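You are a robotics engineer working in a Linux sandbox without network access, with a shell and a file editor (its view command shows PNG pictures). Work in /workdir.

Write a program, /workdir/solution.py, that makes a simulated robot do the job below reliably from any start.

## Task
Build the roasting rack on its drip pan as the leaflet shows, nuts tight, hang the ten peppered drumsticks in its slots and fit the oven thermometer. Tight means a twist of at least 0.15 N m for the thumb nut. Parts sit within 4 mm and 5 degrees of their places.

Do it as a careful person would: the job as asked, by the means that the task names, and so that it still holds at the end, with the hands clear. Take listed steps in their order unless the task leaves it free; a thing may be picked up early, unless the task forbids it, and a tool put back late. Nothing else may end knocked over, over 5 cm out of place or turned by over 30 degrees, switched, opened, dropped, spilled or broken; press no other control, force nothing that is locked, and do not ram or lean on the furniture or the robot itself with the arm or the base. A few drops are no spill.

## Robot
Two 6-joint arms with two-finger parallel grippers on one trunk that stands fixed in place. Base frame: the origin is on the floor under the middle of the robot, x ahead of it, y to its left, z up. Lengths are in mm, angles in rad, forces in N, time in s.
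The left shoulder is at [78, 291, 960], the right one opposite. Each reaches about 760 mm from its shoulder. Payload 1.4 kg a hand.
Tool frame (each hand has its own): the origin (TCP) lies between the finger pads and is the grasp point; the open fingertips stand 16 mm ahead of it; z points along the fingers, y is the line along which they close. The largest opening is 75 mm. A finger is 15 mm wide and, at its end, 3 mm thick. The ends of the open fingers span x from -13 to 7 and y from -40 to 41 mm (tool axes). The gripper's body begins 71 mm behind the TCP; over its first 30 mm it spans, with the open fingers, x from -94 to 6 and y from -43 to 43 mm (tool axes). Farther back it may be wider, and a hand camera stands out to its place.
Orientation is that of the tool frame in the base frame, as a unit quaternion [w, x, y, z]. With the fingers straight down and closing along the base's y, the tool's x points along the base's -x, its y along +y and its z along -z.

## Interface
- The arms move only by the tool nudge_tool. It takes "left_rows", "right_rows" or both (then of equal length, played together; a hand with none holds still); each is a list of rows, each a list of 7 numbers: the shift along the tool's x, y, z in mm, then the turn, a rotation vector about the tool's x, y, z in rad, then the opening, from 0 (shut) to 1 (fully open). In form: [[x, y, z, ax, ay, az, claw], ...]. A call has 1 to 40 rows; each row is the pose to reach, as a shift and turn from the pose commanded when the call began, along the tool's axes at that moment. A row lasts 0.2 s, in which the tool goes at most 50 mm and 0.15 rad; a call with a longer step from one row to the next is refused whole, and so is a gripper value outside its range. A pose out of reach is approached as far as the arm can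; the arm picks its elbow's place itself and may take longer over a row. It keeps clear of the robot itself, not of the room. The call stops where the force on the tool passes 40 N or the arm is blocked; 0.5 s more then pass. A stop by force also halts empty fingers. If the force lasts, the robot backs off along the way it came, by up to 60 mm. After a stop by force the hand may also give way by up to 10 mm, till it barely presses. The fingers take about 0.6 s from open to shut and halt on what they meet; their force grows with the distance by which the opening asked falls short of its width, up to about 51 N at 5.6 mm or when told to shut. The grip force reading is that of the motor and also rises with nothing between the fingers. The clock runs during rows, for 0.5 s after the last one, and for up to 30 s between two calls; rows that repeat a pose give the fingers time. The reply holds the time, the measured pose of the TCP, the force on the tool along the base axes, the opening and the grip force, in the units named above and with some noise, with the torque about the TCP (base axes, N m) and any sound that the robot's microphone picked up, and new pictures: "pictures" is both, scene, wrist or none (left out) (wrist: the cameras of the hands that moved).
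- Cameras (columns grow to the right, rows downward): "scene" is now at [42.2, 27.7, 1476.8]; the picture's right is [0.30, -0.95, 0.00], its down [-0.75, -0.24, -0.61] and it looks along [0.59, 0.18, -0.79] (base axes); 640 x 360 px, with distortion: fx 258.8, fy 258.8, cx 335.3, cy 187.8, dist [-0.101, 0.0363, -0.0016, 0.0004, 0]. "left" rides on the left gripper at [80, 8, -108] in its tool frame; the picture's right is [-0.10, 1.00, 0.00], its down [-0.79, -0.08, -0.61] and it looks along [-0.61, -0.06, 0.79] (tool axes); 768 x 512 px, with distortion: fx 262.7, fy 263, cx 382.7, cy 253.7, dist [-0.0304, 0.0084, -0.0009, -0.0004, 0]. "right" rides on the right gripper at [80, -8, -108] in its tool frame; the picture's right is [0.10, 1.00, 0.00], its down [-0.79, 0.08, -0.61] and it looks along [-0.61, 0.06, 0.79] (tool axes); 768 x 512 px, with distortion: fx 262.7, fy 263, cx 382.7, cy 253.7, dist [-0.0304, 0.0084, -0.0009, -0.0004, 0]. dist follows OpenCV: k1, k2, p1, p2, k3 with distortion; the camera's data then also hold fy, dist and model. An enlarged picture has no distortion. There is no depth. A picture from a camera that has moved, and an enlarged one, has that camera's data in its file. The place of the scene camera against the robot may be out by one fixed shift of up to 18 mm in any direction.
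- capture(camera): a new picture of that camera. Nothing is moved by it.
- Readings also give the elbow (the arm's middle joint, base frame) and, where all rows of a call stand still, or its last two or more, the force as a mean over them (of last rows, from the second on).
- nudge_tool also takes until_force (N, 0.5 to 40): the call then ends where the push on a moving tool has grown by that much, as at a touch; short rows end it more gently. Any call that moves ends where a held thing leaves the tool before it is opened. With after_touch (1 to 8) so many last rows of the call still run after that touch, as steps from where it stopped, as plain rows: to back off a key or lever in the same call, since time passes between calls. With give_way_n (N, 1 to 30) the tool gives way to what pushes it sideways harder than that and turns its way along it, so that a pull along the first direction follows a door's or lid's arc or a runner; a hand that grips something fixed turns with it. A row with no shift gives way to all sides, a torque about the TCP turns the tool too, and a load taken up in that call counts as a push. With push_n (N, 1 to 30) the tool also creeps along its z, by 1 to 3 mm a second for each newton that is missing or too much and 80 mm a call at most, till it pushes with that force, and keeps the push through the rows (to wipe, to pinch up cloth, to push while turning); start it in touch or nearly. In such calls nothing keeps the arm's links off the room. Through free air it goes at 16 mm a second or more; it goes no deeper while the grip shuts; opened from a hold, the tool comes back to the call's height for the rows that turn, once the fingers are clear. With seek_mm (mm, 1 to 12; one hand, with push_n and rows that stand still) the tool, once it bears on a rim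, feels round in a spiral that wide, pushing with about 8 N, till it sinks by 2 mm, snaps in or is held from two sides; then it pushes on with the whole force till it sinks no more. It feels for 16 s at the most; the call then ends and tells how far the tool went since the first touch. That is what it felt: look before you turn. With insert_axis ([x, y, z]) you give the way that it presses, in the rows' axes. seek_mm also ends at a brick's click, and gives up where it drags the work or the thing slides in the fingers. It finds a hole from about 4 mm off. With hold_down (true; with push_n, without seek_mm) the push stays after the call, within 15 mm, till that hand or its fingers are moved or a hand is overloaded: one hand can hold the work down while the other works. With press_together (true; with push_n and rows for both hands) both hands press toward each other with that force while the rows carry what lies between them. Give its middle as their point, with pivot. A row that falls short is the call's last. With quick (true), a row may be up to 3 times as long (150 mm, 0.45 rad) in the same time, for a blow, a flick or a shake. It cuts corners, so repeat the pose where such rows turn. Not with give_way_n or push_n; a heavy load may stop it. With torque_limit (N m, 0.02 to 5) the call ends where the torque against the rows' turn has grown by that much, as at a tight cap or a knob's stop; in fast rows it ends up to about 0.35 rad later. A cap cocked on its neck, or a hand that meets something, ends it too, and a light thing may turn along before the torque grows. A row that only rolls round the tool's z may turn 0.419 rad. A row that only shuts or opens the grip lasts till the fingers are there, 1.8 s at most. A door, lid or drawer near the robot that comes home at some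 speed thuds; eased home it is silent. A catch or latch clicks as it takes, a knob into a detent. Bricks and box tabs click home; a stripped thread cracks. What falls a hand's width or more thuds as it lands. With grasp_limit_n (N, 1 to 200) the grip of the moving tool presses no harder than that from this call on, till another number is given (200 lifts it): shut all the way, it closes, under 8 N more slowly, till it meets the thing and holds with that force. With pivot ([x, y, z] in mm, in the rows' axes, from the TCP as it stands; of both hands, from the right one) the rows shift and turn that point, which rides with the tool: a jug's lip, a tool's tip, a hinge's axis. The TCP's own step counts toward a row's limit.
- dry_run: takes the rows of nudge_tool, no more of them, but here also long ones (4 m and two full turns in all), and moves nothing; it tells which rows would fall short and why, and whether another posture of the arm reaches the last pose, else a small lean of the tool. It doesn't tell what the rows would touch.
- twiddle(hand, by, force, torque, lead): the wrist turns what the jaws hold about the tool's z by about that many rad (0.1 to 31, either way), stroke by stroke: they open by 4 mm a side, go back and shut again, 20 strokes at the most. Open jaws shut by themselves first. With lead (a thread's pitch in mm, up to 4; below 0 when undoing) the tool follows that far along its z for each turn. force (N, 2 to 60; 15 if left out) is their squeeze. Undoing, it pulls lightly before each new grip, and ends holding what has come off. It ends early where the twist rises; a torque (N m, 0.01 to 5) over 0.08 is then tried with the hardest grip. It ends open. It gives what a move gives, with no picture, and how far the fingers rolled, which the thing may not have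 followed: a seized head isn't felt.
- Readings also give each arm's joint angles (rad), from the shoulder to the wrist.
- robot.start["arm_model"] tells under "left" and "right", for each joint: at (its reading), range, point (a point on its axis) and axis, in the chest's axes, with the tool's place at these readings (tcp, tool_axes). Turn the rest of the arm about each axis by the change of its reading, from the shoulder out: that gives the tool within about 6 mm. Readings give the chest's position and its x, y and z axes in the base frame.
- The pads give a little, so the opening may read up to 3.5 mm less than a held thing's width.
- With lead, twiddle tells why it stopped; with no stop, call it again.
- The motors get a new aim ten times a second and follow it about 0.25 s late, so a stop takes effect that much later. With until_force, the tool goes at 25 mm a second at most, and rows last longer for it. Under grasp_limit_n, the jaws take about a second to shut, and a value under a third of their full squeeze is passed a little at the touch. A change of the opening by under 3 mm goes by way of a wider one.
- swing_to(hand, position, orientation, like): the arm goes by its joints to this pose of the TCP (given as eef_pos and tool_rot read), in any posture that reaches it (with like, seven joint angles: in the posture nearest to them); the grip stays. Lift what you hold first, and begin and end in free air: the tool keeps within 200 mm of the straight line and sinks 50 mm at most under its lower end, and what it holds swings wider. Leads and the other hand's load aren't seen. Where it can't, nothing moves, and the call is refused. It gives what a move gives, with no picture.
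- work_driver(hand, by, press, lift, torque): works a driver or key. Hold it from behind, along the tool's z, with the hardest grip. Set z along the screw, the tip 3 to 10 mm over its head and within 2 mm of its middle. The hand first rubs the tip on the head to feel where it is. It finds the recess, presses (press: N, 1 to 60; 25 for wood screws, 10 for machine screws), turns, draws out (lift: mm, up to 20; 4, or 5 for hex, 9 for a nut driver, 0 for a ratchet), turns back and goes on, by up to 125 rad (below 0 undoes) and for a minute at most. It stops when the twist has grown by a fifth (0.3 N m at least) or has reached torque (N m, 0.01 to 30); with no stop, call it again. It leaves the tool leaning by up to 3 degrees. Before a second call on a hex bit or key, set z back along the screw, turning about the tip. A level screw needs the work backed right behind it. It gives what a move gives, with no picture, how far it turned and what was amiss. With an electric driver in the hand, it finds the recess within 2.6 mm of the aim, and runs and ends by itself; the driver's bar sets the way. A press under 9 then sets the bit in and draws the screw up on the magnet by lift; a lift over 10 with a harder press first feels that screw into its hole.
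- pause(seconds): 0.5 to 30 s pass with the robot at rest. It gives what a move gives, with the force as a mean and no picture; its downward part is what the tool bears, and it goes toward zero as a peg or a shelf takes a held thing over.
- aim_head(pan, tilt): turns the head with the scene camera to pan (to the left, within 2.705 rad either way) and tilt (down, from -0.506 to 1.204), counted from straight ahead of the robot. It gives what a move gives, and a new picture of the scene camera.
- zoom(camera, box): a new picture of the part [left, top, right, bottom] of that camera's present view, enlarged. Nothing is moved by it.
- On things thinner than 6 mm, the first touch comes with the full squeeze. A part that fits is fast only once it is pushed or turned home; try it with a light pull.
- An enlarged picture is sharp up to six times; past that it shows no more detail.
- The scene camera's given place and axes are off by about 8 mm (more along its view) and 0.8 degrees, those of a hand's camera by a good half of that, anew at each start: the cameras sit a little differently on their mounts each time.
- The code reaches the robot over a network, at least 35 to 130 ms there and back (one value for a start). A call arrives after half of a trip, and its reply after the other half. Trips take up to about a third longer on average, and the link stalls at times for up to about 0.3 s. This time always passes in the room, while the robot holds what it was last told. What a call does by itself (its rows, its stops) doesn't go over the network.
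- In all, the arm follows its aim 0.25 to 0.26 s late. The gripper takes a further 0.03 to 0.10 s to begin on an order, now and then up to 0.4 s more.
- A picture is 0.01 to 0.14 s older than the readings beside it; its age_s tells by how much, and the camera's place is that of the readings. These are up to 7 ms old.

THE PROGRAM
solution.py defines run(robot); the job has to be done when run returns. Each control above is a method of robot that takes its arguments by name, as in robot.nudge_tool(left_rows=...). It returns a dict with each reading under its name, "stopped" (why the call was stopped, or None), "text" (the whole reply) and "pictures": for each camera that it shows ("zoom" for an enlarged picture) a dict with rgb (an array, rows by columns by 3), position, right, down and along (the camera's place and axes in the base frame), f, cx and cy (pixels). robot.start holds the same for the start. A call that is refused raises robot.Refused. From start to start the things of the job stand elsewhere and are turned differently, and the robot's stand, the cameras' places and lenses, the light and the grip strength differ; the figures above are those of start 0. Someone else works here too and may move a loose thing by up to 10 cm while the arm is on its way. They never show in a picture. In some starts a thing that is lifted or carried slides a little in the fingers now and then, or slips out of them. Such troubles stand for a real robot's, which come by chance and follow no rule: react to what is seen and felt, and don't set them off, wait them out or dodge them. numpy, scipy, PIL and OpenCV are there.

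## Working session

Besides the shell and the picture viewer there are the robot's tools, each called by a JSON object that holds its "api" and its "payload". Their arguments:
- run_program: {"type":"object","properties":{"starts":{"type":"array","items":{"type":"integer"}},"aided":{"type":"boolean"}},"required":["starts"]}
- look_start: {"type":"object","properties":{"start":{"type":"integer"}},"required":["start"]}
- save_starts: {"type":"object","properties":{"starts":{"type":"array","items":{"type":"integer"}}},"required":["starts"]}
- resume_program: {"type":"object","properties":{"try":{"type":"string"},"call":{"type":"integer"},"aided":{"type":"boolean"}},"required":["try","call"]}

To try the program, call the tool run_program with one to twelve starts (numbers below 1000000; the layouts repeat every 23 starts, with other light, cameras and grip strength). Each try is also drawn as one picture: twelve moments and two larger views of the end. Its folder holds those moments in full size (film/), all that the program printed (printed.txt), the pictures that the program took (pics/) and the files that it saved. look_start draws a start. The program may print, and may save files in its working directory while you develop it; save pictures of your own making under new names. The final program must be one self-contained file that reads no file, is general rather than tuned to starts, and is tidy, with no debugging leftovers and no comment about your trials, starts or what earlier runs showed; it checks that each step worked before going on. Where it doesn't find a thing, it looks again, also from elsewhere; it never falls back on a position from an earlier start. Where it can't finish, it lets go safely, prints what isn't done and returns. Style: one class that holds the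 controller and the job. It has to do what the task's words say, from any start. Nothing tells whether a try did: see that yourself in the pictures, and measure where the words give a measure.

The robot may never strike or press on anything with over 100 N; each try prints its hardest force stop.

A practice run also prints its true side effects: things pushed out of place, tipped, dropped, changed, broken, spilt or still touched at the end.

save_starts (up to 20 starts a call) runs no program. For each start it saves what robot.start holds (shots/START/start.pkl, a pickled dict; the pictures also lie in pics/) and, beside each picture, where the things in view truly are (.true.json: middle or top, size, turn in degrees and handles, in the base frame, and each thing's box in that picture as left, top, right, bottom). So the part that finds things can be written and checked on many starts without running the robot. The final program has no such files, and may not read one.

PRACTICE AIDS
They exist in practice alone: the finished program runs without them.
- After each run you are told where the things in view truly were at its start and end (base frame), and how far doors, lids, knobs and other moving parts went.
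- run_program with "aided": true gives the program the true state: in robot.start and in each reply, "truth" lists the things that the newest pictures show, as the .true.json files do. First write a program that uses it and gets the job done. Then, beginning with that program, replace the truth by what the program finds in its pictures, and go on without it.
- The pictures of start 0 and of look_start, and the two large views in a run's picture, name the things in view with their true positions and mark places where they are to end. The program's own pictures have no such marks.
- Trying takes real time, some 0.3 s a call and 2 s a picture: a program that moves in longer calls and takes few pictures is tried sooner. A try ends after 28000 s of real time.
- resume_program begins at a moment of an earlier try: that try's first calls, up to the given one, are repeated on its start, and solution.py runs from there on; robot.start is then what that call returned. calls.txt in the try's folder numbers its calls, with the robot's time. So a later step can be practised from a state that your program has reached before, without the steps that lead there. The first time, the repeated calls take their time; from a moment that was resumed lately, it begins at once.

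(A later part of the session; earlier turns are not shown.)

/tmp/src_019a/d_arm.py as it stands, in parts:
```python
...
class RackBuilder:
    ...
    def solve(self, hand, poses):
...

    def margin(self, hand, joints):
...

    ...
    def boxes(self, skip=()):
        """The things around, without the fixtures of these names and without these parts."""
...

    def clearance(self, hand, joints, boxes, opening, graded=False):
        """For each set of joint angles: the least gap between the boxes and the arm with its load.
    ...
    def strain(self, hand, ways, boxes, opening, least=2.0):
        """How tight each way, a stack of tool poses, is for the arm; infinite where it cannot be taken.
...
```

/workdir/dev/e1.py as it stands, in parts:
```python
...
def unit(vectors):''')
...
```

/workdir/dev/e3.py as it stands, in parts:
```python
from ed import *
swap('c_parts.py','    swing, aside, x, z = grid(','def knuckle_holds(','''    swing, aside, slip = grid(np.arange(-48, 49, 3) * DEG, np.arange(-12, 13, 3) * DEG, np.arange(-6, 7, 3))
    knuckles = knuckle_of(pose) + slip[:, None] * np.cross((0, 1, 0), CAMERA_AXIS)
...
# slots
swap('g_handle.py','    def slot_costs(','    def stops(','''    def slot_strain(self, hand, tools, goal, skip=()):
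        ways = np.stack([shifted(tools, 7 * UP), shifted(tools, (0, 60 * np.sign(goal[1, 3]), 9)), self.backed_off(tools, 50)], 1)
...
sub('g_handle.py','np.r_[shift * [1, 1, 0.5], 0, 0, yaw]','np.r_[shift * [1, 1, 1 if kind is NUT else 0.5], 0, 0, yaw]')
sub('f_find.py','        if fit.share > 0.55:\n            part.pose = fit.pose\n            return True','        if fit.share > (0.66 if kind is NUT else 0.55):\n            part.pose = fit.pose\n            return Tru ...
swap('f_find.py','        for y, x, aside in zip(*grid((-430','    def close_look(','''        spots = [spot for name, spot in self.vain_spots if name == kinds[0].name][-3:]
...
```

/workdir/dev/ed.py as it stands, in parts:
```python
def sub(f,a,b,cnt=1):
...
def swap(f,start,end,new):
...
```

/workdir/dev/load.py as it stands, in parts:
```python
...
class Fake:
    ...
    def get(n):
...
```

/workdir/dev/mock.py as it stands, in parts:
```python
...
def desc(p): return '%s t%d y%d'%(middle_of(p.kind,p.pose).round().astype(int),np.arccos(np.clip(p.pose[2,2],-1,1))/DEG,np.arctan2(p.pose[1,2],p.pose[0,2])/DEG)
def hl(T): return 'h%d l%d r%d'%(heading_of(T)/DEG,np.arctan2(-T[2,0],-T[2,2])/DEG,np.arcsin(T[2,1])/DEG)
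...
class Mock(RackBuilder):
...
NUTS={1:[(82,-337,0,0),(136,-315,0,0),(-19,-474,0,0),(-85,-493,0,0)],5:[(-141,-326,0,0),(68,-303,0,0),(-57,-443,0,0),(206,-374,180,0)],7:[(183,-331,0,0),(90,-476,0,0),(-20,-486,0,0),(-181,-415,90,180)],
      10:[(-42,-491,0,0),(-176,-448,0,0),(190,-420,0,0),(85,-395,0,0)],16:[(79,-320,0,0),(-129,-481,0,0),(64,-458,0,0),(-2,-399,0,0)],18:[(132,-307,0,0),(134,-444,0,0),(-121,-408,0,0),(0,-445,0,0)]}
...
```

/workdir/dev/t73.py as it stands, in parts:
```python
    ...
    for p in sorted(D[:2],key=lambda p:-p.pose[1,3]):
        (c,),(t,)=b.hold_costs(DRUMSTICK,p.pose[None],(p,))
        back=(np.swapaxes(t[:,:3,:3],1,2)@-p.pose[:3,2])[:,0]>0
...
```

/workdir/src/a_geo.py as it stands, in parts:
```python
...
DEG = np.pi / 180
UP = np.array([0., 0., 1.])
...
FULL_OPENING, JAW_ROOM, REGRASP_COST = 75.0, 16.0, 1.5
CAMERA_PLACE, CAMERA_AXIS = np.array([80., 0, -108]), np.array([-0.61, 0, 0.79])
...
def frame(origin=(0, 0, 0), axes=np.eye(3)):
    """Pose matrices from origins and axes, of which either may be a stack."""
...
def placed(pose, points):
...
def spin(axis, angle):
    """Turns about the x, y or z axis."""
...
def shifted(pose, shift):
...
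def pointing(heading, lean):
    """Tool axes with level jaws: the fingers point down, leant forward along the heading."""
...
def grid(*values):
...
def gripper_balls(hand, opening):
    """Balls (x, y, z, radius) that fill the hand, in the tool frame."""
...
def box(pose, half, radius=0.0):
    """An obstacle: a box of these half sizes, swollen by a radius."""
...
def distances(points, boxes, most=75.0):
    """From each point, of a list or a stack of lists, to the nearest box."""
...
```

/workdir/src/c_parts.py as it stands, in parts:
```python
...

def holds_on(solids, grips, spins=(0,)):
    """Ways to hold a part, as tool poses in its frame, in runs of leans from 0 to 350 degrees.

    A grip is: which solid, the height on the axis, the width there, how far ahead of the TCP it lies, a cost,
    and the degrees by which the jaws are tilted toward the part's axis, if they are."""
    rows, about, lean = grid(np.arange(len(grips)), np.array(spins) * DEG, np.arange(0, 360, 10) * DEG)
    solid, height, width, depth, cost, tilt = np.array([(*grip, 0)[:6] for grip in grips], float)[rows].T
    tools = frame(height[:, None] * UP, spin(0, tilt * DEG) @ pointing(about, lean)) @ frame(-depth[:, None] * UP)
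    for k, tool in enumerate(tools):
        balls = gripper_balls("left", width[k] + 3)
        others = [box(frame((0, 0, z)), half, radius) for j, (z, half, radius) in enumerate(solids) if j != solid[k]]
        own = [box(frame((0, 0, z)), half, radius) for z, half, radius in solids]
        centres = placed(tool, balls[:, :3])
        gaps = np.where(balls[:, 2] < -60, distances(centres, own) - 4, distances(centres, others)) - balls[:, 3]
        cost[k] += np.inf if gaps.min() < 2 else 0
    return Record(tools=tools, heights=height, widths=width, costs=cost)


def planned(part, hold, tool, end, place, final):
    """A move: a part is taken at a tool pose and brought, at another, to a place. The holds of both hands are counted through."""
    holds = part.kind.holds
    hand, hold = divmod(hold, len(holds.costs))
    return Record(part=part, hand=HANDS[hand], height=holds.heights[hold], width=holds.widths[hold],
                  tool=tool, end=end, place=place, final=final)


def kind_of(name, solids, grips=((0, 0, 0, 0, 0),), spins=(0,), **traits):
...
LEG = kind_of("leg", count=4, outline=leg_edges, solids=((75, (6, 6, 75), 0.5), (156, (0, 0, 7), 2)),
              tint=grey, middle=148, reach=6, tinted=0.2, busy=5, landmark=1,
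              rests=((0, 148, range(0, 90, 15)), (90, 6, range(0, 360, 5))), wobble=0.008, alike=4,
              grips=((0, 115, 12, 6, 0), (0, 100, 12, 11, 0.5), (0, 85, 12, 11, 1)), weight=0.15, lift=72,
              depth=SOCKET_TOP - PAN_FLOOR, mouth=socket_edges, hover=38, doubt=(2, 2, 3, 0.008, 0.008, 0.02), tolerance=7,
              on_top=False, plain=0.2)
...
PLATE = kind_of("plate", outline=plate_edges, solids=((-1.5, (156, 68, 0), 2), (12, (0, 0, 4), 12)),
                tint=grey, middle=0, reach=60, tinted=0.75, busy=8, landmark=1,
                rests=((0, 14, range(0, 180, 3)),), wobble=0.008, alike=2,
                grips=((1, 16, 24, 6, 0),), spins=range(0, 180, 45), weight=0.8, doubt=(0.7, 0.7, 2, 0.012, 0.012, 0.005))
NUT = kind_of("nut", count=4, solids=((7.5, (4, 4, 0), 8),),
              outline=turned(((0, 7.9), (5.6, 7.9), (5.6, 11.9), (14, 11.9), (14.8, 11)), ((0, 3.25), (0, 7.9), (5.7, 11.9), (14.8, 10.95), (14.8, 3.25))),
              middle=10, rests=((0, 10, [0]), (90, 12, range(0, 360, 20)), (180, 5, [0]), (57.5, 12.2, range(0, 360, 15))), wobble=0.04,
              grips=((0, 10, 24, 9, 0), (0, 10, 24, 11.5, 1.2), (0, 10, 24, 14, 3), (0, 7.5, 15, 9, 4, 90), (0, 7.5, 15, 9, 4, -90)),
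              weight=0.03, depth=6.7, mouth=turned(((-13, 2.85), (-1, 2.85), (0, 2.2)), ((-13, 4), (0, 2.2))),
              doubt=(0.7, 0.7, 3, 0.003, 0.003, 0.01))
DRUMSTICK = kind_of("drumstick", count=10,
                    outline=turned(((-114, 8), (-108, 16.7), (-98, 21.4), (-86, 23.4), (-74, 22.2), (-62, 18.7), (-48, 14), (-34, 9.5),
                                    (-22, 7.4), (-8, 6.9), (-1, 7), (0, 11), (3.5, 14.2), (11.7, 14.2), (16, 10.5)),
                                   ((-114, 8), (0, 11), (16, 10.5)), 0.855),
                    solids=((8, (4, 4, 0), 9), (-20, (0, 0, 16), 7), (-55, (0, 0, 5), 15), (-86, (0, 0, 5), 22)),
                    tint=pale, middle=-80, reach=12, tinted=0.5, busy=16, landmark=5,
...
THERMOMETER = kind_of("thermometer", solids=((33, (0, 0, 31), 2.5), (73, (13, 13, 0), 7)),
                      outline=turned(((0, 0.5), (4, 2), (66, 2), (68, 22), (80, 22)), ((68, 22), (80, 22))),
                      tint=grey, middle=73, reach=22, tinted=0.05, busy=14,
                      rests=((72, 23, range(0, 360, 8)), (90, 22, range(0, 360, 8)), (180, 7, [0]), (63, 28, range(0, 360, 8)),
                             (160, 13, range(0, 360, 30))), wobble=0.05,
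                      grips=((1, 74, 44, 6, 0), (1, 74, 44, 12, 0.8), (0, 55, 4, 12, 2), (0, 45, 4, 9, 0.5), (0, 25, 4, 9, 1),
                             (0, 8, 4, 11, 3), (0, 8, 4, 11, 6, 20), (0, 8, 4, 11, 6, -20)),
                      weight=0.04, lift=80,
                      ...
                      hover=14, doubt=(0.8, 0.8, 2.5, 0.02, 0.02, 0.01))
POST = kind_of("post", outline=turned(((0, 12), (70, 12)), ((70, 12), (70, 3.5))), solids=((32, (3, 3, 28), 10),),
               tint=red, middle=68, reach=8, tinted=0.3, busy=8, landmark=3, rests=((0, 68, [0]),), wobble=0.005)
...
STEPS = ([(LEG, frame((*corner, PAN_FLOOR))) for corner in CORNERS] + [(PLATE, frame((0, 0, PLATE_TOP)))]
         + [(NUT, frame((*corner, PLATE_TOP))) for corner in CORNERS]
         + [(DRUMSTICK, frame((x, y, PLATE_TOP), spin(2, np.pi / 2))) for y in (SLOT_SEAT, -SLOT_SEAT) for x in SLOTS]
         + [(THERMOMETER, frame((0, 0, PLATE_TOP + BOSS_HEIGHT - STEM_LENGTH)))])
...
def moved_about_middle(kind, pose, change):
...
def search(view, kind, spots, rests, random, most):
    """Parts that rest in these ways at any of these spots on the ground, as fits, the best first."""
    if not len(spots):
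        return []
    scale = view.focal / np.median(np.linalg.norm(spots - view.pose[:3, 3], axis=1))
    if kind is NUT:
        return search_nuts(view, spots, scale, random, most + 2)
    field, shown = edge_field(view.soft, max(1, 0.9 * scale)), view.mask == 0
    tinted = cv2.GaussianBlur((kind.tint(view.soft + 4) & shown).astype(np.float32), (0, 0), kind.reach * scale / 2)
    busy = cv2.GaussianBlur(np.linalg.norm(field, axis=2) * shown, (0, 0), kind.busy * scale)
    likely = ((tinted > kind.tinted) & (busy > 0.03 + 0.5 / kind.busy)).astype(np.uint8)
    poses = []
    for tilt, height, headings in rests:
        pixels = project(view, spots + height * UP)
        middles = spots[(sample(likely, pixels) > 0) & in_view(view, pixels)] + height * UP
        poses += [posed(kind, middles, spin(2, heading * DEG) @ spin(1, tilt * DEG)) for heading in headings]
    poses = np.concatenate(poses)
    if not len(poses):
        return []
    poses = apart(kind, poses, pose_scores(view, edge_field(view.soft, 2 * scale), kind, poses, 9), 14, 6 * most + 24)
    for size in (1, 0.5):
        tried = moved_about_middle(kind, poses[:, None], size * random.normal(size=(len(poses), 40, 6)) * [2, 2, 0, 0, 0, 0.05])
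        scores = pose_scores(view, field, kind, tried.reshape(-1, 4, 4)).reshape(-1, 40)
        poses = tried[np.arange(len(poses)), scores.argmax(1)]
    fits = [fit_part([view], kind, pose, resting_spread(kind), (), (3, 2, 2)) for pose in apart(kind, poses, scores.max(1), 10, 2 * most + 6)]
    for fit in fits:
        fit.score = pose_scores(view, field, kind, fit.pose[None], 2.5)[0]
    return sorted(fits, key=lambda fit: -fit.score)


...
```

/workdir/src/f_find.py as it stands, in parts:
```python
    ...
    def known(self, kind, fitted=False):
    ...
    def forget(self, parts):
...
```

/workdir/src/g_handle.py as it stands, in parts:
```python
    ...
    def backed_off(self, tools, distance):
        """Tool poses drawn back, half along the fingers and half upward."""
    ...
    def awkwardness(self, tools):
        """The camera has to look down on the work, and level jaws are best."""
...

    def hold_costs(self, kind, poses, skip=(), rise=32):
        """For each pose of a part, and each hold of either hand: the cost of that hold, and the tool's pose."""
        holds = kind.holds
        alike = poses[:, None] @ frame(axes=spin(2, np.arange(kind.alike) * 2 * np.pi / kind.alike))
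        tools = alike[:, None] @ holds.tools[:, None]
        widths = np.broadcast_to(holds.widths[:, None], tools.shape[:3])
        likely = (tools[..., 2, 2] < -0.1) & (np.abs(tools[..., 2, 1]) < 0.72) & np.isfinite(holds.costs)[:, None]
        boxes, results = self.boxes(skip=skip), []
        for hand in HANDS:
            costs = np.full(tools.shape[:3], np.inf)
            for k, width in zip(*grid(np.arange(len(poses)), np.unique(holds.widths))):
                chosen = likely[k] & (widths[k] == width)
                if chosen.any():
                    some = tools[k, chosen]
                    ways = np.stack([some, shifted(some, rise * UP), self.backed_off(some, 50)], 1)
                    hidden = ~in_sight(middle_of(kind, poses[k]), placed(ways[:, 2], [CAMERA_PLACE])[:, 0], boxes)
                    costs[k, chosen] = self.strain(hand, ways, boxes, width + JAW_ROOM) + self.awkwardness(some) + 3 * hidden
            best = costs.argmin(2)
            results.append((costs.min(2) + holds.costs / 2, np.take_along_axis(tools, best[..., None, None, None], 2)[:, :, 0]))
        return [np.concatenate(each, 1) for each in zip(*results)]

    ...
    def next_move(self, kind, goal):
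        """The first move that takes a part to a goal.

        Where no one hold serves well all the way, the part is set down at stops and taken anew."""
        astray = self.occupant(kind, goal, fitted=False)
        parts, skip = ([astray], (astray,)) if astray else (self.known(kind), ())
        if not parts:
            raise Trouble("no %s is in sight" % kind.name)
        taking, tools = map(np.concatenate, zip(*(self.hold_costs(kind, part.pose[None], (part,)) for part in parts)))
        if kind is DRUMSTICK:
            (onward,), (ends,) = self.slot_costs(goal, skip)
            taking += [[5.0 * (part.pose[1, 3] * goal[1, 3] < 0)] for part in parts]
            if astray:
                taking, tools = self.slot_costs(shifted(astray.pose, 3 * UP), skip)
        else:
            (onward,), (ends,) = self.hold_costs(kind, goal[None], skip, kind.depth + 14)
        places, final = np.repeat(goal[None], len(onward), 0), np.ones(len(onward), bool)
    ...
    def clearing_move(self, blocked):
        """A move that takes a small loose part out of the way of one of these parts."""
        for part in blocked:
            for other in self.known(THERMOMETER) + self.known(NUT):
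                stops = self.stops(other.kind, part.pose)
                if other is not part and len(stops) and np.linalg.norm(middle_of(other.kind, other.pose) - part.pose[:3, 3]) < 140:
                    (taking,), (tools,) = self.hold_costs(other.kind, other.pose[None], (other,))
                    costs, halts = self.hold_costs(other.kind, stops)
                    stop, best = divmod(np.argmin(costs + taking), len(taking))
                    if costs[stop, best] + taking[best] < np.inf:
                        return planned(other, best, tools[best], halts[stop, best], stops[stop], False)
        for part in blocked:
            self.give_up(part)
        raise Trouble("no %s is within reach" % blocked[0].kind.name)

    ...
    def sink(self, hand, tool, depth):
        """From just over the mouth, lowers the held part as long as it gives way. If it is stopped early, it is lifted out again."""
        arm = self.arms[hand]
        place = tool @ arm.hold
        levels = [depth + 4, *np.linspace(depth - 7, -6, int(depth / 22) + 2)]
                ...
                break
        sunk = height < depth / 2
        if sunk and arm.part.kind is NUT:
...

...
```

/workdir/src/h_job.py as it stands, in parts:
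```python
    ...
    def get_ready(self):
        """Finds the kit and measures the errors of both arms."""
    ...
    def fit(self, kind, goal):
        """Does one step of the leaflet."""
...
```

```bash
cd /workdir/dev; export OMP_NUM_THREADS=1; cat > e4.py <<'E'
from ed import *
sub('c_parts.py','''POST = kind_of(''','''# Seen along its stem, the thermometer does not show how it is tilted.
THERMOMETER.holds.costs += 7 * (np.abs(unit(placed(THERMOMETER.holds.tools, [CAMERA_PLACE])[:, 0] - THERMOMETER.middle * UP)[:, 2]) > 0.89)
POST = kind_of(''')
sub('f_find.py','''        if kind is NUT:
            level = fit_part''','''        if kind is NUT or kind is THERMOMETER and fit.pose[2, 2] < -0.9:
            level = fit_part''')
E
cat ed.py; timeout 250 python t42.py; ls /workdir/runs | grep -E "start(16|39|62)$"
```

```text
def sub(f,a,b,cnt=1):
    f='/workdir/src/'+f if '/' not in f else f
    s=open(f).read(); assert a in s,(f,a); open(f,'w').write(s.replace(a,b) if cnt==0 else s.replace(a,b,cnt))
def swap(f,start,end,new):
    f='/workdir/src/'+f if '/' not in f else f
    s=open(f).read(); i=s.index(start); j=s.index(end,i+1) if end else len(s); open(f,'w').write(s[:i]+new+s[j:])
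007_start16
014_start39
017_start39Traceback (most recent call last):
  File "/workdir/dev/t42.py", line 6, in <module>
    b.parts.append(Record(kind=k,pose=frame(pl),fitted=True,tight=True,allowance=0))
                                      ~~~~~^^^^
  File "src", line 81, in frame
ValueError: could not broadcast input array from shape (4,4) into shape (4,3)
```

```bash
cd /workdir/dev; export OMP_NUM_THREADS=1; grep -n "therm\|^\[.*layout" /workdir/runs/017_start39/log.txt /workdir/runs/014_start39/log.txt | cut -c1-220 | head -20; cat > t76.py <<'E'
from mock import *
n=16
b=Mock(n,NUTS.get(n,())); b.quiet=True; b.get_ready()
b.forget(b.known(LEG)+b.known(DRUMSTICK)+b.known(PLATE))
for k,pl in STEPS[:-1]: b.parts.append(Record(kind=k,pose=pl,fitted=True,tight=True,allowance=0))
th=b.known(THERMOMETER)[0]; print(n,desc(th),'tip',th.pose[:3,3])
rs=np.random.default_rng(0)
for height,depth in ((8,11),(6,12),(12,12),(20,12)):
  for tilt in (0,15,-15,30,-30,45,-45):
    about,lean=grid(np.arange(0,360,3)*DEG,np.arange(0,360,3)*DEG)
    loc=frame(height*UP,spin(0,tilt*DEG)@pointing(0*about,lean))@frame(-depth*UP)
    tools=th.pose@frame(axes=spin(2,about))@loc
    tools=tools[tools[:,2,2]<0]
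    J=b.solve('right',tools); m=b.margin('right',J); ok=m>0.02
    if not ok.any(): print(height,tilt,'unreachable'); continue
    tools,J,m=tools[ok],J[ok],m[ok]
    c=b.clearance('right',J,b.boxes(skip=(th,)),14,graded=True); cu=b.clearance('right',J,b.boxes(skip=(th,)),14)
    k=np.argsort(-(c+10*np.minimum(m,0.1)))[:2]
    print(height,tilt,ok.sum(),[(hl(tools[i]),'m%.2f'%m[i],'c%.1f/%.1f'%(c[i],cu[i])) for i in k])
E
timeout 250 python t76.py
```

```text
/workdir/runs/017_start39/log.txt:1:[0 0s] layout 16
/workdir/runs/017_start39/log.txt:11:[17 16s] stock thermometer [ 301.5 -422.5  762. ] t88 y-18
/workdir/runs/017_start39/log.txt:116:[204 347s] stock thermometer [ 300.7 -423.   762.1] t88 y-18
/workdir/runs/017_start39/log.txt:336:[741 1385s] STEP thermometer (0, 0, 866.0)
/workdir/runs/017_start39/log.txt:337:[741 1385s] PICK right thermometer [ 300.7 -423.   762.1] t88 y-18 at 8.0 d11 h-37 l46 r14 -> [-153. -216.  772.] t90 h2 l31 r41
/workdir/runs/017_start39/log.txt:342:[745 1404s] RECOVER <run_path>.Trouble: no thermometer is within reach ['insist', 'fit', 'fit', 'push_in', 'bring', 'next_move', 'clearing_move']
/workdir/runs/017_start39/log.txt:343:[746 1412s] STEP thermometer (0, 0, 866.0)
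/workdir/runs/017_start39/log.txt:344:[746 1412s] RECOVER <run_path>.Trouble: no thermometer is within reach ['insist', 'fit', 'fit', 'push_in', 'bring', 'next_move', 'clearing_move']
/workdir/runs/017_start39/log.txt:345:[746 1412s] STEP thermometer (0, 0, 866.0)
/workdir/runs/017_start39/log.txt:346:[746 1412s] RECOVER <run_path>.Trouble: no thermometer is within reach ['insist', 'fit', 'fit', 'push_in', 'bring', 'next_move', 'clearing_move']
/workdir/runs/017_start39/log.txt:347:[746 1412s] STEP thermometer (0, 0, 866.0)
/workdir/runs/017_start39/log.txt:348:[746 1412s] RECOVER <run_path>.Trouble: no thermometer is within reach ['insist', 'fit', 'fit', 'push_in', 'bring', 'next_move', 'clearing_move']
/workdir/runs/017_start39/log.txt:349:[746 1412s] STEP thermometer (0, 0, 866.0)
/workdir/runs/017_start39/log.txt:350:[746 1412s] RECOVER <run_path>.Trouble: no thermometer is within reach ['insist', 'fit', 'fit', 'push_in', 'bring', 'next_move', 'clearing_move']
/workdir/runs/017_start39/log.txt:351:[746 1412s] STEP thermometer (0, 0, 866.0)
/workdir/runs/017_start39/log.txt:352:[746 1412s] RECOVER <run_path>.Trouble: no thermometer is within reach ['insist', 'fit', 'fit', 'push_in', 'bring', 'next_move', 'clearing_move']
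/workdir/runs/017_start39/log.txt:353:[746 1412s] STEP thermometer (0, 0, 866.0)
/workdir/runs/017_start39/log.txt:354:[746 1412s] RECOVER <run_path>.Trouble: no thermometer is within reach ['insist', 'fit', 'fit', 'push_in', 'bring', 'next_move', 'clearing_move']
/workdir/runs/017_start39/log.txt:355:[746 1412s] STEP thermometer (0, 0, 866.0)
/workdir/runs/017_start39/log.txt:356:[746 1412s] RECOVER <run_path>.Trouble: no thermometer is within reach ['insist', 'fit', 'fit', 'push_in', 'bring', 'next_move', 'clearing_move']
16 [ 303 -428  763] t73 y-13 tip [ 234.98 -412.3   741.66]
8 0 451 [('h-12 l50 r2', 'm0.11', 'c-1.0/-3.3'), ('h-11 l50 r5', 'm0.11', 'c-1.2/-3.9')]
8 15 623 [('h-20 l47 r29', 'm0.13', 'c-2.6/-7.2'), ('h-21 l47 r26', 'm0.14', 'c-2.8/-8.9')]
8 -15 629 [('h1 l49 r-4', 'm0.09', 'c-0.2/-0.8'), ('h0 l48 r-7', 'm0.09', 'c-0.4/-0.5')]
8 30 972 [('h-41 l49 r10', 'm0.07', 'c-1.0/-3.1'), ('h-40 l48 r13', 'm0.08', 'c-1.1/-1.3')]
8 -30 988 [('h16 l52 r-5', 'm0.08', 'c-0.3/-0.3'), ('h15 l53 r-8', 'm0.17', 'c-0.6/-2.1')]
8 45 1037 [('h-55 l49 r20', 'm0.12', 'c-1.9/-4.2'), ('h-55 l46 r22', 'm0.13', 'c-2.0/-2.3')]
8 -45 1088 [('h30 l54 r-11', 'm0.06', 'c-1.0/-2.6'), ('h29 l53 r-16', 'm0.13', 'c-1.4/-1.7')]
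6 0 471 [('h-12 l47 r2', 'm0.04', 'c-0.1/-0.3'), ('h-11 l47 r5', 'm0.04', 'c-0.1/-0.1')]
6 15 636 [('h-29 l50 r-1', 'm0.08', 'c-2.0/-6.4'), ('h-22 l45 r23', 'm0.09', 'c-2.2/-7.1')]
6 -15 643 [('h1 l49 r-4', 'm0.11', 'c-0.2/-0.7'), ('h0 l48 r-7', 'm0.11', 'c-0.3/-0.4')]
6 30 990 [('h-41 l49 r10', 'm0.10', 'c-1.0/-3.1'), ('h-40 l48 r13', 'm0.11', 'c-1.1/-1.2')]
6 -30 1010 [('h16 l52 r-5', 'm0.11', 'c-0.2/-0.3'), ('h15 l50 r-8', 'm0.12', 'c-0.5/-0.6')]
6 45 1061 [('h-55 l48 r18', 'm0.08', 'c-1.6/-1.8'), ('h-55 l49 r20', 'm0.14', 'c-1.8/-4.2')]
6 -45 1110 [('h30 l54 r-11', 'm0.08', 'c-1.0/-2.6'), ('h30 l52 r-14', 'm0.09', 'c-1.2/-1.4')]
12 0 440 [('h-12 l50 r2', 'm0.08', 'c-0.5/-1.5'), ('h-11 l50 r5', 'm0.08', 'c-0.7/-2.1')]
12 15 608 [('h-19 l46 r35', 'm0.06', 'c-1.5/-4.6'), ('h-18 l46 r38', 'm0.04', 'c-1.7/-2.0')]
12 -15 614 [('h0 l48 r-7', 'm0.06', 'c1.0/1.4'), ('h0 l48 r-9', 'm0.05', 'c0.9/1.0')]
12 30 954 [('h-40 l48 r13', 'm0.05', 'c0.5/0.5'), ('h-39 l48 r18', 'm0.14', 'c-0.1/-0.2')]
12 -30 969 [('h15 l52 r-10', 'm0.14', 'c0.7/0.8'), ('h16 l52 r-5', 'm0.05', 'c1.1/1.5')]
12 45 1008 [('h-55 l46 r22', 'm0.10', 'c-0.5/-0.5'), ('h-55 l44 r24', 'm0.11', 'c-0.6/-0.7')]
12 -45 1058 [('h29 l53 r-16', 'm0.10', 'c0.1/0.1'), ('h29 l51 r-18', 'm0.11', 'c-0.1/-0.1')]
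20 0 398 [('h-13 l53 r0', 'm0.10', 'c-2.1/-6.6'), ('h-12 l53 r2', 'm0.10', 'c-2.2/-7.1')]
20 15 564 [('h-18 l48 r41', 'm0.04', 'c-2.2/-6.9'), ('h-18 l49 r38', 'm0.06', 'c-3.0/-9.6')]
20 -15 572 [('h-2 l49 r-18', 'm0.05', 'c1.5/2.2'), ('h-1 l49 r-15', 'm0.06', 'c1.0/2.6')]
20 30 895 [('h-39 l46 r21', 'm0.07', 'c1.3/2.0'), ('h-38 l47 r26', 'm0.14', 'c0.4/1.4')]
20 -30 914 [('h14 l51 r-13', 'm0.07', 'c2.5/2.8'), ('h14 l49 r-16', 'm0.07', 'c2.2/2.5')]
20 45 935 [('h-55 l45 r26', 'm0.09', 'c1.2/1.4'), ('h-55 l43 r28', 'm0.10', 'c1.1/1.2')]
20 -45 984 [('h29 l52 r-20', 'm0.10', 'c1.7/1.9'), ('h29 l49 r-22', 'm0.11', 'c1.5/1.8')]
```

{"api": "look_start", "payload": {"start": 16}}

```text
t: 0.0
left_eef_pos: [266.2, 55.5, 1005.0]
left_tool_rot: [0.0, 0.003, 1.0, -0.009]
left_ft_force: [0.0, 0.0, 0.4]
left_wrist_torque: [-0.02, 0.01, 0.0]
left_gripper_width: 75.0
left_grip_force: 0.0
left_joint angles: [0.768, 0.297, 0.0, 1.384, 1.45, 1.559, 0.763]
left_elbow: [130.0, 233.1, 1212.0]
right_eef_pos: [239.8, -490.1, 1004.3]
right_tool_rot: [-0.002, 0.003, 1.0, -0.009]
right_ft_force: [0.5, -0.7, 0.6]
right_wrist_torque: [-0.03, 0.0, 0.01]
right_gripper_width: 75.0
right_grip_force: 0.0
right_joint angles: [-0.696, 0.077, 0.0, 1.651, 1.405, 1.587, -0.691]
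right_elbow: [90.9, -326.0, 1223.1]
chest position: [0.2, -0.1, 960.0]
chest axes: [[1.0, 0.0, 0.0], [0.0, 1.0, 0.0], [0.0, 0.0, 1.0]]
head pan, tilt: [-0.122, 1.037]
pictures: runs/019_start16/pics/000_scene.png, runs/019_start16/pics/000_right.png, runs/019_start16/pics/000_left.png
```

View /workdir/runs/019_start16/pics/000_scene.png

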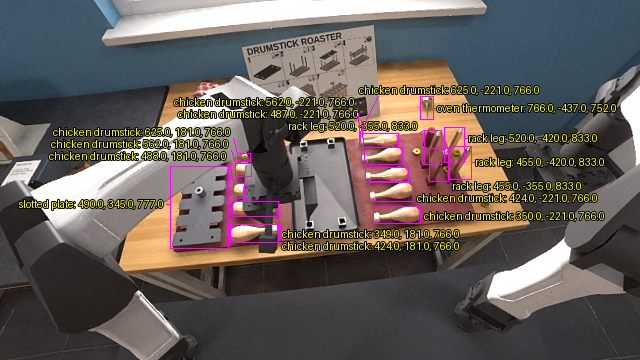

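```bash
cd /workdir/dev; export OMP_NUM_THREADS=1; cat >> e4.py <<'E'
sub('c_parts.py','''(0, 8, 4, 11, 3), (0, 8, 4, 11, 6, 20), (0, 8, 4, 11, 6, -20)),''','''(0, 12, 4, 12, 3), (0, 16, 4, 12, 6, 30), (0, 16, 4, 12, 6, -30)),''')
sub('g_handle.py','''costs[k, chosen] = self.strain(hand, ways, boxes, width + JAW_ROOM) + self.awkwardness(some) + 3 * hidden''','''strain = self.strain(hand, ways, boxes, width + JAW_ROOM, least=0.3 if width < 5 else 2)
                    costs[k, chosen] = strain + self.awkwardness(some) + 3 * hidden''')
sub('g_handle.py','''sunk = height < depth / 2''','''sunk = height < min(depth / 2, 13)''')
E
python e4.py; cat > t77.py <<'E'
from mock import *
for n in (16,10):
    b=Mock(n,NUTS.get(n,())); b.quiet=True; b.get_ready()
    b.forget(b.known(LEG)+b.known(DRUMSTICK)+b.known(PLATE))
    for k,pl in STEPS[:-1]: b.parts.append(Record(kind=k,pose=pl,fitted=True,tight=True,allowance=0))
    th=b.known(THERMOMETER)[0]; p0=th.pose; print(n,desc(th),'tip',th.pose[:3,3])
    for dx in (-10,-5,0,5,10,15):
      for yaw in (-5,0,5):
        th.pose=moved_about_middle(THERMOMETER,p0,np.array([dx,0,0,0,0,yaw*DEG]))
        (c,),(t,)=b.hold_costs(THERMOMETER,th.pose[None],(th,)); k=c.argmin()
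        print(dx,yaw,np.isfinite(c).sum(),'%.1f'%c[k],hl(t[k]),THERMOMETER.holds.heights[k%len(THERMOMETER.holds.heights)],end=' | ')
      print()
E
timeout 250 python t77.py
```

```text
16 [ 303 -428  763] t73 y-13 tip [ 234.98 -412.3   741.66]
-10 -5 0 inf h-18 l-72 r0 74.0 | -10 0 0 inf h-13 l-72 r0 74.0 | -10 5 1 11.9 h-8 l46 r0 12.0 | 
-5 -5 0 inf h-18 l-72 r0 74.0 | -5 0 0 inf h-13 l-72 r0 74.0 | -5 5 0 inf h-8 l-72 r0 74.0 | 
0 -5 0 inf h-18 l-72 r0 74.0 | 0 0 0 inf h-13 l-72 r0 74.0 | 0 5 0 inf h-8 l-72 r0 74.0 | 
5 -5 0 inf h-18 l-72 r0 74.0 | 5 0 0 inf h-13 l-72 r0 74.0 | 5 5 0 inf h-8 l-72 r0 74.0 | 
10 -5 0 inf h-18 l-72 r0 74.0 | 10 0 0 inf h-13 l-72 r0 74.0 | 10 5 0 inf h-8 l-72 r0 74.0 | 
15 -5 0 inf h-18 l-72 r0 74.0 | 15 0 0 inf h-13 l-72 r0 74.0 | 15 5 0 inf h-8 l-72 r0 74.0 | 
10 [ 291 -450  747] t180 y-26 tip [ 291. -450.  820.]
-10 -5 7 13.5 h13 l59 r-30 16.0 | -10 0 7 13.5 h4 l59 r-30 16.0 | -10 5 6 13.5 h9 l59 r-30 16.0 | 
-5 -5 7 13.8 h13 l59 r-30 16.0 | -5 0 6 13.9 h4 l59 r-30 16.0 | -5 5 6 13.8 h9 l59 r-30 16.0 | 
0 -5 4 18.5 h0 l70 r-30 16.0 | 0 0 4 18.5 h4 l70 r-30 16.0 | 0 5 4 18.5 h9 l70 r-30 16.0 | 
5 -5 4 18.7 h0 l70 r-30 16.0 | 5 0 4 18.7 h4 l70 r-30 16.0 | 5 5 4 18.7 h9 l70 r-30 16.0 | 
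10 -5 3 18.9 h0 l70 r-30 16.0 | 10 0 3 18.9 h4 l70 r-30 16.0 | 10 5 3 19.0 h9 l70 r-30 16.0 | 
15 -5 2 20.5 h-31 l70 r30 16.0 | 15 0 2 19.3 h4 l70 r-30 16.0 | 15 5 1 36.0 h-5 l80 r-30 16.0 | 
```

```bash
cd /workdir/dev; export OMP_NUM_THREADS=1; grep -l "layout 10$" /workdir/runs/*/log.txt; grep -h "PICK.*thermometer" $(grep -l "layout 10$" /workdir/runs/*/log.txt) /dev/null | cut -c1-200 | head; cat > t78.py <<'E'
from mock import *
n=int(sys.argv[1])
b=Mock(n,NUTS.get(n,())); b.quiet=True; b.get_ready()
b.forget(b.known(LEG)+b.known(DRUMSTICK)+b.known(PLATE))
for k,pl in STEPS[:-1]: b.parts.append(Record(kind=k,pose=pl,fitted=True,tight=True,allowance=0))
th=b.known(THERMOMETER)[0]; print(n,desc(th),'tip',th.pose[:3,3])
boxes=b.boxes(skip=(th,))
for height,depth in ((8,11),(14,12),(20,12),(26,12),(32,12)):
  for tilt in (0,-20,20,-30,30,-40):
    about,lean=grid(np.arange(0,360,5)*DEG,np.arange(0,360,2.5)*DEG)
    loc=frame(height*UP,spin(0,tilt*DEG)@pointing(0*about,lean))@frame(-depth*UP)
    tools=th.pose@frame(axes=spin(2,about))@loc
    tools=tools[(tools[:,2,2]<-0.1)&(np.abs(tools[:,2,1])<0.72)]
    tools=tools[b.margin('right',b.solve('right',tools))>0.07]
    if not len(tools): continue
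    ways=np.stack([tools,shifted(tools,32*UP),b.backed_off(tools,50)],1)
    c=b.strain('right',ways,boxes,20,least=0.3); c1=b.strain('right',ways[:,:1],boxes,20,least=0.3)
    k=c.argmin()
    if np.isfinite(c1).any(): print(height,tilt,np.isfinite(c1).sum(),np.isfinite(c).sum(),'%.1f'%c[k],hl(tools[k]))
E
timeout 250 python t78.py 16;  timeout 250 python t78.py 10
```

```text
/workdir/runs/017_start33/log.txt
[773 1424s] PICK right thermometer [ 288.9 -450.3  747. ] t180 y144 at 8.0 d11 h-5 l69 r0 -> [ -84. -303.  772.] t90 h-60 l-19 r0
[789 1476s] PICK right thermometer [-120.  -240.   771.8] t90 y120 at 74.0 d12 h-60 l40 r0 -> [  0.   0. 866.] t0 h-90 l-50 r0
[817 1536s] PICK right thermometer [ -2.1   0.5 941.3] t5 y-48 at 74.0 d6 h31 l29 r5 -> [  0.   0. 866.] t0 h29 l29 r0
16 [ 303 -428  763] t73 y-13 tip [ 234.98 -412.3   741.66]
14 -20 1 1 10.3 h4 l49 r-10
14 -30 3 3 6.8 h15 l52 r-8
20 -20 2 2 7.5 h2 l49 r-19
20 -30 6 6 4.3 h14 l52 r-12
20 30 1 1 9.3 h-39 l47 r21
20 -40 5 5 6.8 h24 l52 r-18
26 -20 3 3 5.7 h1 l50 r-24
26 -30 19 19 3.6 h13 l52 r-16
26 30 1 1 9.2 h-38 l48 r25
26 -40 20 20 4.0 h23 l51 r-22
32 -20 1 1 9.2 h0 l51 r-37
32 -30 23 23 3.2 h12 l50 r-25
32 30 1 1 9.0 h-38 l48 r29
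32 -40 35 35 3.0 h23 l52 r-29
10 [ 291 -450  747] t180 y-26 tip [ 291. -450.  820.]
8 0 21 15 2.1 h-11 l67 r0
8 -20 28 16 2.5 h-41 l70 r20
8 20 46 43 1.4 h-1 l70 r-20
8 -30 53 37 1.7 h-41 l67 r29
8 30 72 72 1.2 h-1 l72 r-30
8 -40 84 64 1.3 h-41 l67 r39
14 0 12 10 2.5 h-11 l67 r0
14 -20 19 11 2.7 h-41 l67 r20
14 20 36 36 1.5 h-1 l70 r-20
14 -30 40 26 1.9 h-41 l65 r29
14 30 62 62 1.3 h-1 l70 r-30
14 -40 71 56 1.4 h-46 l65 r39
20 0 5 5 3.7 h-11 l67 r0
20 -20 8 3 4.8 h-36 l67 r20
20 20 27 27 1.7 h-1 l67 r-20
20 -30 30 19 2.2 h-46 l65 r30
20 30 52 52 1.4 h4 l67 r-30
20 -40 56 43 1.6 h-46 l62 r39
26 0 3 3 9.5 h-1 l70 r0
26 -20 2 0 inf h-26 l65 r20
26 20 17 17 2.1 h-1 l67 r-20
26 -30 20 13 2.6 h-46 l65 r30
26 30 40 40 1.6 h4 l65 r-30
26 -40 45 34 1.7 h-51 l62 r39
32 20 10 10 2.5 h4 l65 r-20
32 -30 6 4 3.4 h-46 l65 r30
32 30 30 30 1.9 h4 l65 r-30
32 -40 36 28 1.9 h-51 l59 r39
```

```bash
cd /workdir/dev; export OMP_NUM_THREADS=1; cat > e5.py <<'E'
from ed import *
sub('c_parts.py','''(0, 12, 4, 12, 3), (0, 16, 4, 12, 6, 30), (0, 16, 4, 12, 6, -30)),''','''(0, 8, 4, 11, 3), *((0, 8 + abs(tilt) * 0.6, 4, 12, 6, tilt) for tilt in (-38, -30, 30, 38))),''')
swap('c_parts.py','def holds_on','def planned','''def holds_on(solids, grips, spins=(0,)):
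    """Ways to hold a part, as tool poses in its frame, in runs of leans from 0 to 350 degrees.

    A grip is: which solid, the height on the axis, the width there, how far ahead of the TCP it lies, a cost,
    and the degrees by which the jaws are tilted toward the part's axis, if they are. A part that is taken with
    the jaws aslant is squared up by them."""
    rows, about, lean = grid(np.arange(len(grips)), np.array(spins) * DEG, np.arange(0, 360, 10) * DEG)
    solid, height, width, depth, cost, tilt = np.array([(*grip, 0)[:6] for grip in grips], float)[rows].T
    takes, tools = (frame(height[:, None] * UP, spin(0, each * DEG) @ pointing(about, lean)) @ frame(-depth[:, None] * UP)
                    for each in (tilt, np.round(tilt / 90) * 90))
    for k, tool in enumerate(takes):
        balls = gripper_balls("left", width[k] + 3)
        others = [box(frame((0, 0, z)), half, radius) for j, (z, half, radius) in enumerate(solids) if j != solid[k]]
        own = [box(frame((0, 0, z)), half, radius) for z, half, radius in solids]
        centres = placed(tool, balls[:, :3])
        gaps = np.where(balls[:, 2] < -60, distances(centres, own) - 4, distances(centres, others)) - balls[:, 3]
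        cost[k] += np.inf if gaps.min() < 2 else 0
    return Record(takes=takes, tools=tools, heights=height, widths=width, costs=cost)


''')
sub('g_handle.py','''def hold_costs(self, kind, poses, skip=(), rise=32):''','''def hold_costs(self, kind, poses, skip=(), rise=32, taking=False):''')
sub('g_handle.py','''tools = alike[:, None] @ holds.tools[:, None]''','''tools = alike[:, None] @ (holds.takes if taking else holds.tools)[:, None]''')
sub('g_handle.py','''self.hold_costs(kind, part.pose[None], (part,)) for''','''self.hold_costs(kind, part.pose[None], (part,), taking=True) for''')
sub('g_handle.py','''self.hold_costs(other.kind, other.pose[None], (other,))''','''self.hold_costs(other.kind, other.pose[None], (other,), taking=True)''')
E
python e5.py; sed -i 's/th.pose\[None\],(th,))/th.pose[None],(th,),taking=True)/' t77.py; sed -i 's/k\/\/36/k\/\/108/; s/p.pose\[None\],(p,))/p.pose[None],(p,),taking=True)/' t73.py;  (timeout 250 python t77.py > /tmp/o1 2>&1 &) ; timeout 280 python t73.py; cat /tmp/o1
```

```text
017_start23 0 [455. 139.] | l 2.6 h-71 l27 r0 | l 7.3 h92 l-17 r-15    | r 3.0 h71 l37 r0 | -    
017_start24 1 [436.  17.] | l 1.9 h-87 l27 r0 | l 6.6 h92 l-17 r0    | r 2.7 h71 l27 r0 | r 8.1 h-92 l-16 r15    
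017_start28 5 [484. 130.] | l 4.3 h-87 l27 r15 | l 8.2 h92 l-17 r-15    | r 5.6 h71 l47 r0 | r 8.9 h-92 l-16 r15    
017_start30 7 [374. 127.] | l 1.5 h-87 l27 r0 | l 6.3 h92 l-17 r0    | r 1.9 h86 l27 r0 | -    
017_start33 10 [472. -18.] | l 5.8 h-71 l47 r0 | l 8.2 h92 l-17 r-15    | r 3.5 h71 l36 r0 | r 8.0 h-92 l-16 r15    
017_start35 12 [503. -56.] | l 5.7 h-71 l47 r0 | l 8.5 h92 l-16 r-15    | r 4.6 h87 l16 r-15 | r 8.2 h-92 l-16 r15    
017_start39 16 [479. -35.] | l 5.6 h-71 l47 r0 | l 7.9 h92 l-17 r-15    | r 5.6 h71 l47 r0 | r 8.1 h-92 l-16 r15    
017_start40 17 [485.  26.] | l 4.1 h-87 l27 r15 | l 7.6 h92 l-17 r-15    | r 3.7 h71 l36 r0 | r 8.3 h-92 l-16 r15    
018_start20 20 [445.  39.] | l 1.6 h-86 l27 r0 | l 6.3 h93 l-17 r0    | r 2.2 h86 l26 r0 | r 6.5 h-93 l-16 r0    
018_start21 21 [495.  35.] | l 4.5 h-87 l16 r15 | l 8.0 h92 l-16 r-15    | r 3.6 h71 l37 r0 | r 8.2 h-92 l-16 r15    
018_start22 22 [375.  70.] | l 1.4 h-87 l27 r0 | l 6.1 h92 l-17 r0    | r 1.4 h86 l26 r0 | r 7.1 h-93 l-16 r0    
018_start48 2 [438. 118.] | l 1.7 h-86 l27 r0 | l 6.3 h93 l-17 r0    | r 2.9 h71 l37 r0 | -    
018_start49 3 [406.  35.] | l 2.2 h-87 l27 r0 | l 6.6 h92 l-17 r0    | r 2.5 h86 l36 r0 | r 6.9 h-93 l-16 r0    
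018_start52 6 [391.  44.] | l 1.4 h-87 l27 r0 | l 6.2 h92 l-17 r0    | r 1.4 h86 l27 r0 | r 6.4 h-93 l-17 r0    
018_start54 8 [479.   7.] | l 3.3 h-71 l37 r0 | l 7.7 h92 l-17 r-15    | - | -    
018_start57 11 [480. -16.] | l 5.5 h-71 l47 r0 | l 8.1 h92 l-16 r-15    | r 3.7 h71 l37 r0 | r 7.8 h-92 l-16 r15    
018_start59 13 [495.  34.] | - | l 8.9 h92 l-16 r-15    | r 5.5 h71 l46 r0 | r 8.4 h-92 l-16 r15    
018_start60 14 [424.  -7.] | l 2.2 h-87 l27 r0 | l 6.5 h92 l-17 r0    | r 2.4 h86 l26 r0 | r 6.8 h-93 l-16 r0    
018_start61 15 [472. -67.] | l 5.6 h-71 l47 r0 | l 8.5 h92 l-16 r-15    | r 5.7 h71 l46 r0 | r 8.2 h-92 l-16 r15    
018_start65 19 [477.  -4.] | l 5.8 h-71 l47 r0 | l 8.3 h92 l-16 r-15    | r 5.6 h71 l46 r0 | -    
```

```bash
cd /workdir/dev; export OMP_NUM_THREADS=1; cat /tmp/o1; grep -h "PICK.*drumstick\|stock drum\|stock therm" /workdir/runs/018_start54/log.txt | cut -c1-330; cat t74.py
```

```text
16 [ 303 -428  763] t73 y-13 tip [ 234.98 -412.3   741.66]
-10 -5 7 14.0 h8 l47 r-21 26.0 | -10 0 7 14.0 h13 l47 r-21 26.0 | -10 5 5 14.1 h18 l47 r-21 26.0 | 
-5 -5 7 14.2 h-52 l45 r33 30.8 | -5 0 7 14.2 h-47 l45 r33 30.8 | -5 5 5 14.2 h26 l45 r-33 30.8 | 
0 -5 5 14.4 h-52 l45 r33 30.8 | 0 0 5 14.4 h-47 l45 r33 30.8 | 0 5 5 14.4 h26 l45 r-33 30.8 | 
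5 -5 5 14.8 h-52 l45 r33 30.8 | 5 0 5 14.7 h-47 l45 r33 30.8 | 5 5 4 14.7 h26 l45 r-33 30.8 | 
10 -5 3 18.4 h-55 l44 r45 30.8 | 10 0 3 18.4 h-50 l44 r45 30.8 | 10 5 4 18.4 h29 l44 r-45 30.8 | 
15 -5 2 18.6 h-55 l44 r45 30.8 | 15 0 3 18.6 h-50 l44 r45 30.8 | 15 5 4 18.6 h29 l44 r-45 30.8 | 
10 [ 291 -450  747] t180 y-26 tip [ 291. -450.  820.]
-10 -5 10 13.2 h13 l59 r-38 30.8 | -10 0 10 13.2 h18 l59 r-38 30.8 | -10 5 9 13.2 h9 l59 r-38 30.8 | 
-5 -5 10 13.4 h13 l59 r-38 30.8 | -5 0 8 13.4 h18 l59 r-38 30.8 | -5 5 8 13.4 h9 l59 r-38 30.8 | 
0 -5 7 13.6 h13 l59 r-38 30.8 | 0 0 7 13.6 h18 l59 r-38 30.8 | 0 5 7 13.7 h9 l59 r-38 30.8 | 
5 -5 7 14.0 h13 l59 r-38 30.8 | 5 0 7 14.0 h18 l59 r-38 30.8 | 5 5 3 18.7 h9 l70 r-38 30.8 | 
10 -5 3 19.0 h13 l70 r-38 30.8 | 10 0 4 18.9 h4 l70 r-38 30.8 | 10 5 4 18.9 h9 l70 r-38 30.8 | 
15 -5 2 19.3 h13 l70 r-38 30.8 | 15 0 2 19.3 h4 l70 r-38 30.8 | 15 5 2 19.2 h9 l70 r-38 30.8 | 
[13 13s] stock drumstick [-140.  -232.   768.2] t93 y88 [ -62.6 -231.8  768.2] t93 y94 [  -3.1 -231.9  768.2] t93 y87 [-142.4  231.6  768.2] t93 y-86 [-63.8 231.5 768.2] t93 y-93 [  74.4 -231.9  768.2] t93 y94 [ -1.9 231.7 768.2] t93 y-88 [ 75.3 231.4 768.2] t93 y-94 [ 133.4 -232.   768.1] t93 y86 [133.9 231.6 768.1] t93 y-87
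[13 13s] stock thermometer [ 180.1 -487.2  746.9] t180 y149
[245 450s] stock thermometer [ 181.  -487.   746.9] t180 y116
[677 1507s] PICK left drumstick [-142.4  231.6  768.2] t93 y-86 at 8.0 d8 h-86 l27 r0 -> [108.  44. 907.] t0 h-37 l40 r0
[704 1555s] PICK left drumstick [ -1.9 231.7 768.2] t93 y-88 at 8.0 d8 h-88 l27 r0 -> [ 54.  44. 907.] t0 h-67 l29 r0
[731 1602s] PICK left drumstick [-63.8 231.5 768.2] t93 y-93 at 8.0 d8 h-93 l27 r0 -> [  0.  44. 907.] t0 h-90 l29 r0
[763 1658s] PICK left drumstick [ -0.6  49.6 827.8] t0 y-162 at 8.0 d11 h-90 l29 r0 -> [  0.  44. 907.] t0 h-90 l29 r0
[790 1701s] PICK left drumstick [ 75.3 231.4 768.2] t93 y-94 at 8.0 d8 h-94 l27 r0 -> [-54.  44. 907.] t0 h-90 l29 r0
[825 1764s] PICK left drumstick [-52.3  48.2 826.9] t0 y-150 at 8.0 d11 h-90 l29 r0 -> [-54.  44. 907.] t0 h-90 l29 r0
[850 1806s] PICK left drumstick [133.9 231.6 768.1] t93 y-87 at 8.0 d8 h92 l-17 r-15 -> [-108.   44.  907.] t0 h-45 l9 r0
[885 1867s] PICK right drumstick [-111.1   45.9  827.8] t0 y-67 at 8.0 d11 h29 l29 r0 -> [-108.   44.  907.] t0 h37 l29 r0
[910 1910s] PICK right drumstick [-140.  -232.   768.2] t93 y88 at 8.0 d8 h87 l26 r0 -> [108. -44. 907.] t0 h37 l50 r0
[950 1979s] PICK right drumstick [106.4 -47.2 826.5] t0 y-166 at 8.0 d10 h45 l50 r0 -> [108. -44. 907.] t0 h37 l50 r0
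from load import *
for run in ('018_start54','018_start65','018_start59','018_start61','017_start28','017_start39','017_start35'):
    b=CP(run,'plate'); b.random=np.random.default_rng(0); b.__dict__.setdefault('mat',np.eye(4))
    for a in b.arms.values(): a.spurned=[]
    print(run,int(run[9:])%23,b.site[:2,3].round(),'leaflet',b.leaflet[:2,3],[b.shoulder(h)[:3,3].round() for h in HANDS])
    D=sorted(b.known(DRUMSTICK),key=lambda p:-p.pose[0,3]); b.forget(D[2:]+b.known(NUT)); b.parts+=[part_at(k,g,True) for k,g in STEPS[5:13]]
    for p,hand in zip(sorted(D[:2],key=lambda p:-p.pose[1,3]),HANDS):
      for name,h0 in (('norm',np.arctan2(p.pose[1,2],p.pose[0,2])),('rev',np.arctan2(p.pose[1,2],p.pose[0,2])+np.pi)):
        out=''
        for off in (-40,-30,-20,-10,0,10,20,30,40):
            lean,roll=grid(np.arange(-40,70,10)*DEG,np.arange(-30,31,7.5)*DEG)
            T=frame(knuckle_of(p.pose),pointing(h0+off*DEG,lean)@spin(0,roll))@frame((0,0,-8))
            ways=np.stack([T, shifted(T, 32 * UP), b.backed_off(T, 50)], 1)
            c=b.strain(hand,ways,b.boxes(skip=(p,)),44)+b.awkwardness(T); k=c.argmin()
            out+=' %3d:%4.1f l%-3d r%-3d'%(off,c[k],round(lean[k]/DEG),round(roll[k]/DEG)) if c[k]<99 else ' %3d:      -       '%off
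        print(hand[0],name[0],out)
```

```bash
cd /workdir/dev; export OMP_NUM_THREADS=1; sed -i "s/for run in (.*):/for run in ('018_start54','018_start59','018_start65'):/" t74.py; timeout 250 python t74.py
```

```text
018_start54 8 [479.   7.] leaflet [243. -76.] [array([-414.,  274.,  960.]), array([-450., -327.,  964.])]
l n  -40:      -        -30: 4.5 l20  r-15 -20: 3.9 l20  r-15 -10: 3.6 l30  r-15   0: 2.8 l30  r-7   10: 2.3 l30  r-7   20: 2.0 l30  r-7   30: 1.7 l30  r0    40: 1.6 l30  r0  
l r  -40:      -        -30:      -        -20: 3.9 l-10 r15  -10: 3.5 l-20 r15    0: 2.5 l-30 r7    10: 2.0 l-30 r0    20: 3.3 l-30 r-7   30:      -         40:      -       
r n  -40: 2.5 l40  r0   -30: 3.1 l40  r7   -20: 3.4 l40  r7   -10: 4.5 l30  r15    0: 5.0 l40  r15   10:      -         20:      -         30:      -         40:      -       
r r  -40:      -        -30:      -        -20:      -        -10:      -          0: 4.4 l-20 r-15  10:      -         20:      -         30:      -         40:      -       
018_start59 13 [495.  34.] leaflet [255. -44.] [array([-447.,  268.,  963.]), array([-432., -327.,  962.])]
l n  -40:      -        -30:      -        -20:      -        -10:      -          0: 4.4 l30  r-15  10: 3.9 l30  r-15  20: 3.3 l40  r-7   30: 2.7 l30  r-7   40: 2.4 l40  r0  
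l r  -40:      -        -30:      -        -20:      -        -10:      -          0: 4.1 l-20 r15   10: 3.0 l-30 r7    20:      -         30:      -         40:      -       
r n  -40: 2.3 l40  r0   -30: 2.5 l30  r7   -20: 3.0 l30  r7   -10: 3.5 l40  r7     0: 4.1 l30  r15   10: 4.9 l30  r15   20:      -         30:      -         40:      -       
r r  -40:      -        -30:      -        -20:      -        -10:      -          0: 4.3 l-20 r-15  10: 4.6 l-20 r-15  20:      -         30:      -         40:      -       
018_start65 19 [477.  -4.] leaflet [223. -16.] [array([-439.,  320.,  963.]), array([-434., -282.,  967.])]
l n  -40:      -        -30:      -        -20: 9.0 l50  r-22 -10: 5.4 l40  r-15   0: 4.0 l30  r-15  10: 3.6 l40  r-7   20: 3.1 l40  r-7   30: 2.6 l40  r0    40: 2.3 l40  r0  
l r  -40:      -        -30:      -        -20:      -        -10:      -          0: 3.9 l-20 r15   10:      -         20:      -         30:      -         40:      -       
r n  -40: 2.2 l30  r0   -30: 2.3 l30  r7   -20: 2.6 l30  r7   -10: 3.5 l40  r7     0: 4.1 l30  r15   10: 4.7 l30  r15   20:      -         30:      -         40:      -       
r r  -40:      -        -30:      -        -20:      -        -10: 3.1 l-20 r-7    0: 4.1 l-20 r-15  10: 4.6 l-20 r-15  20:      -         30:      -         40:      -       
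```

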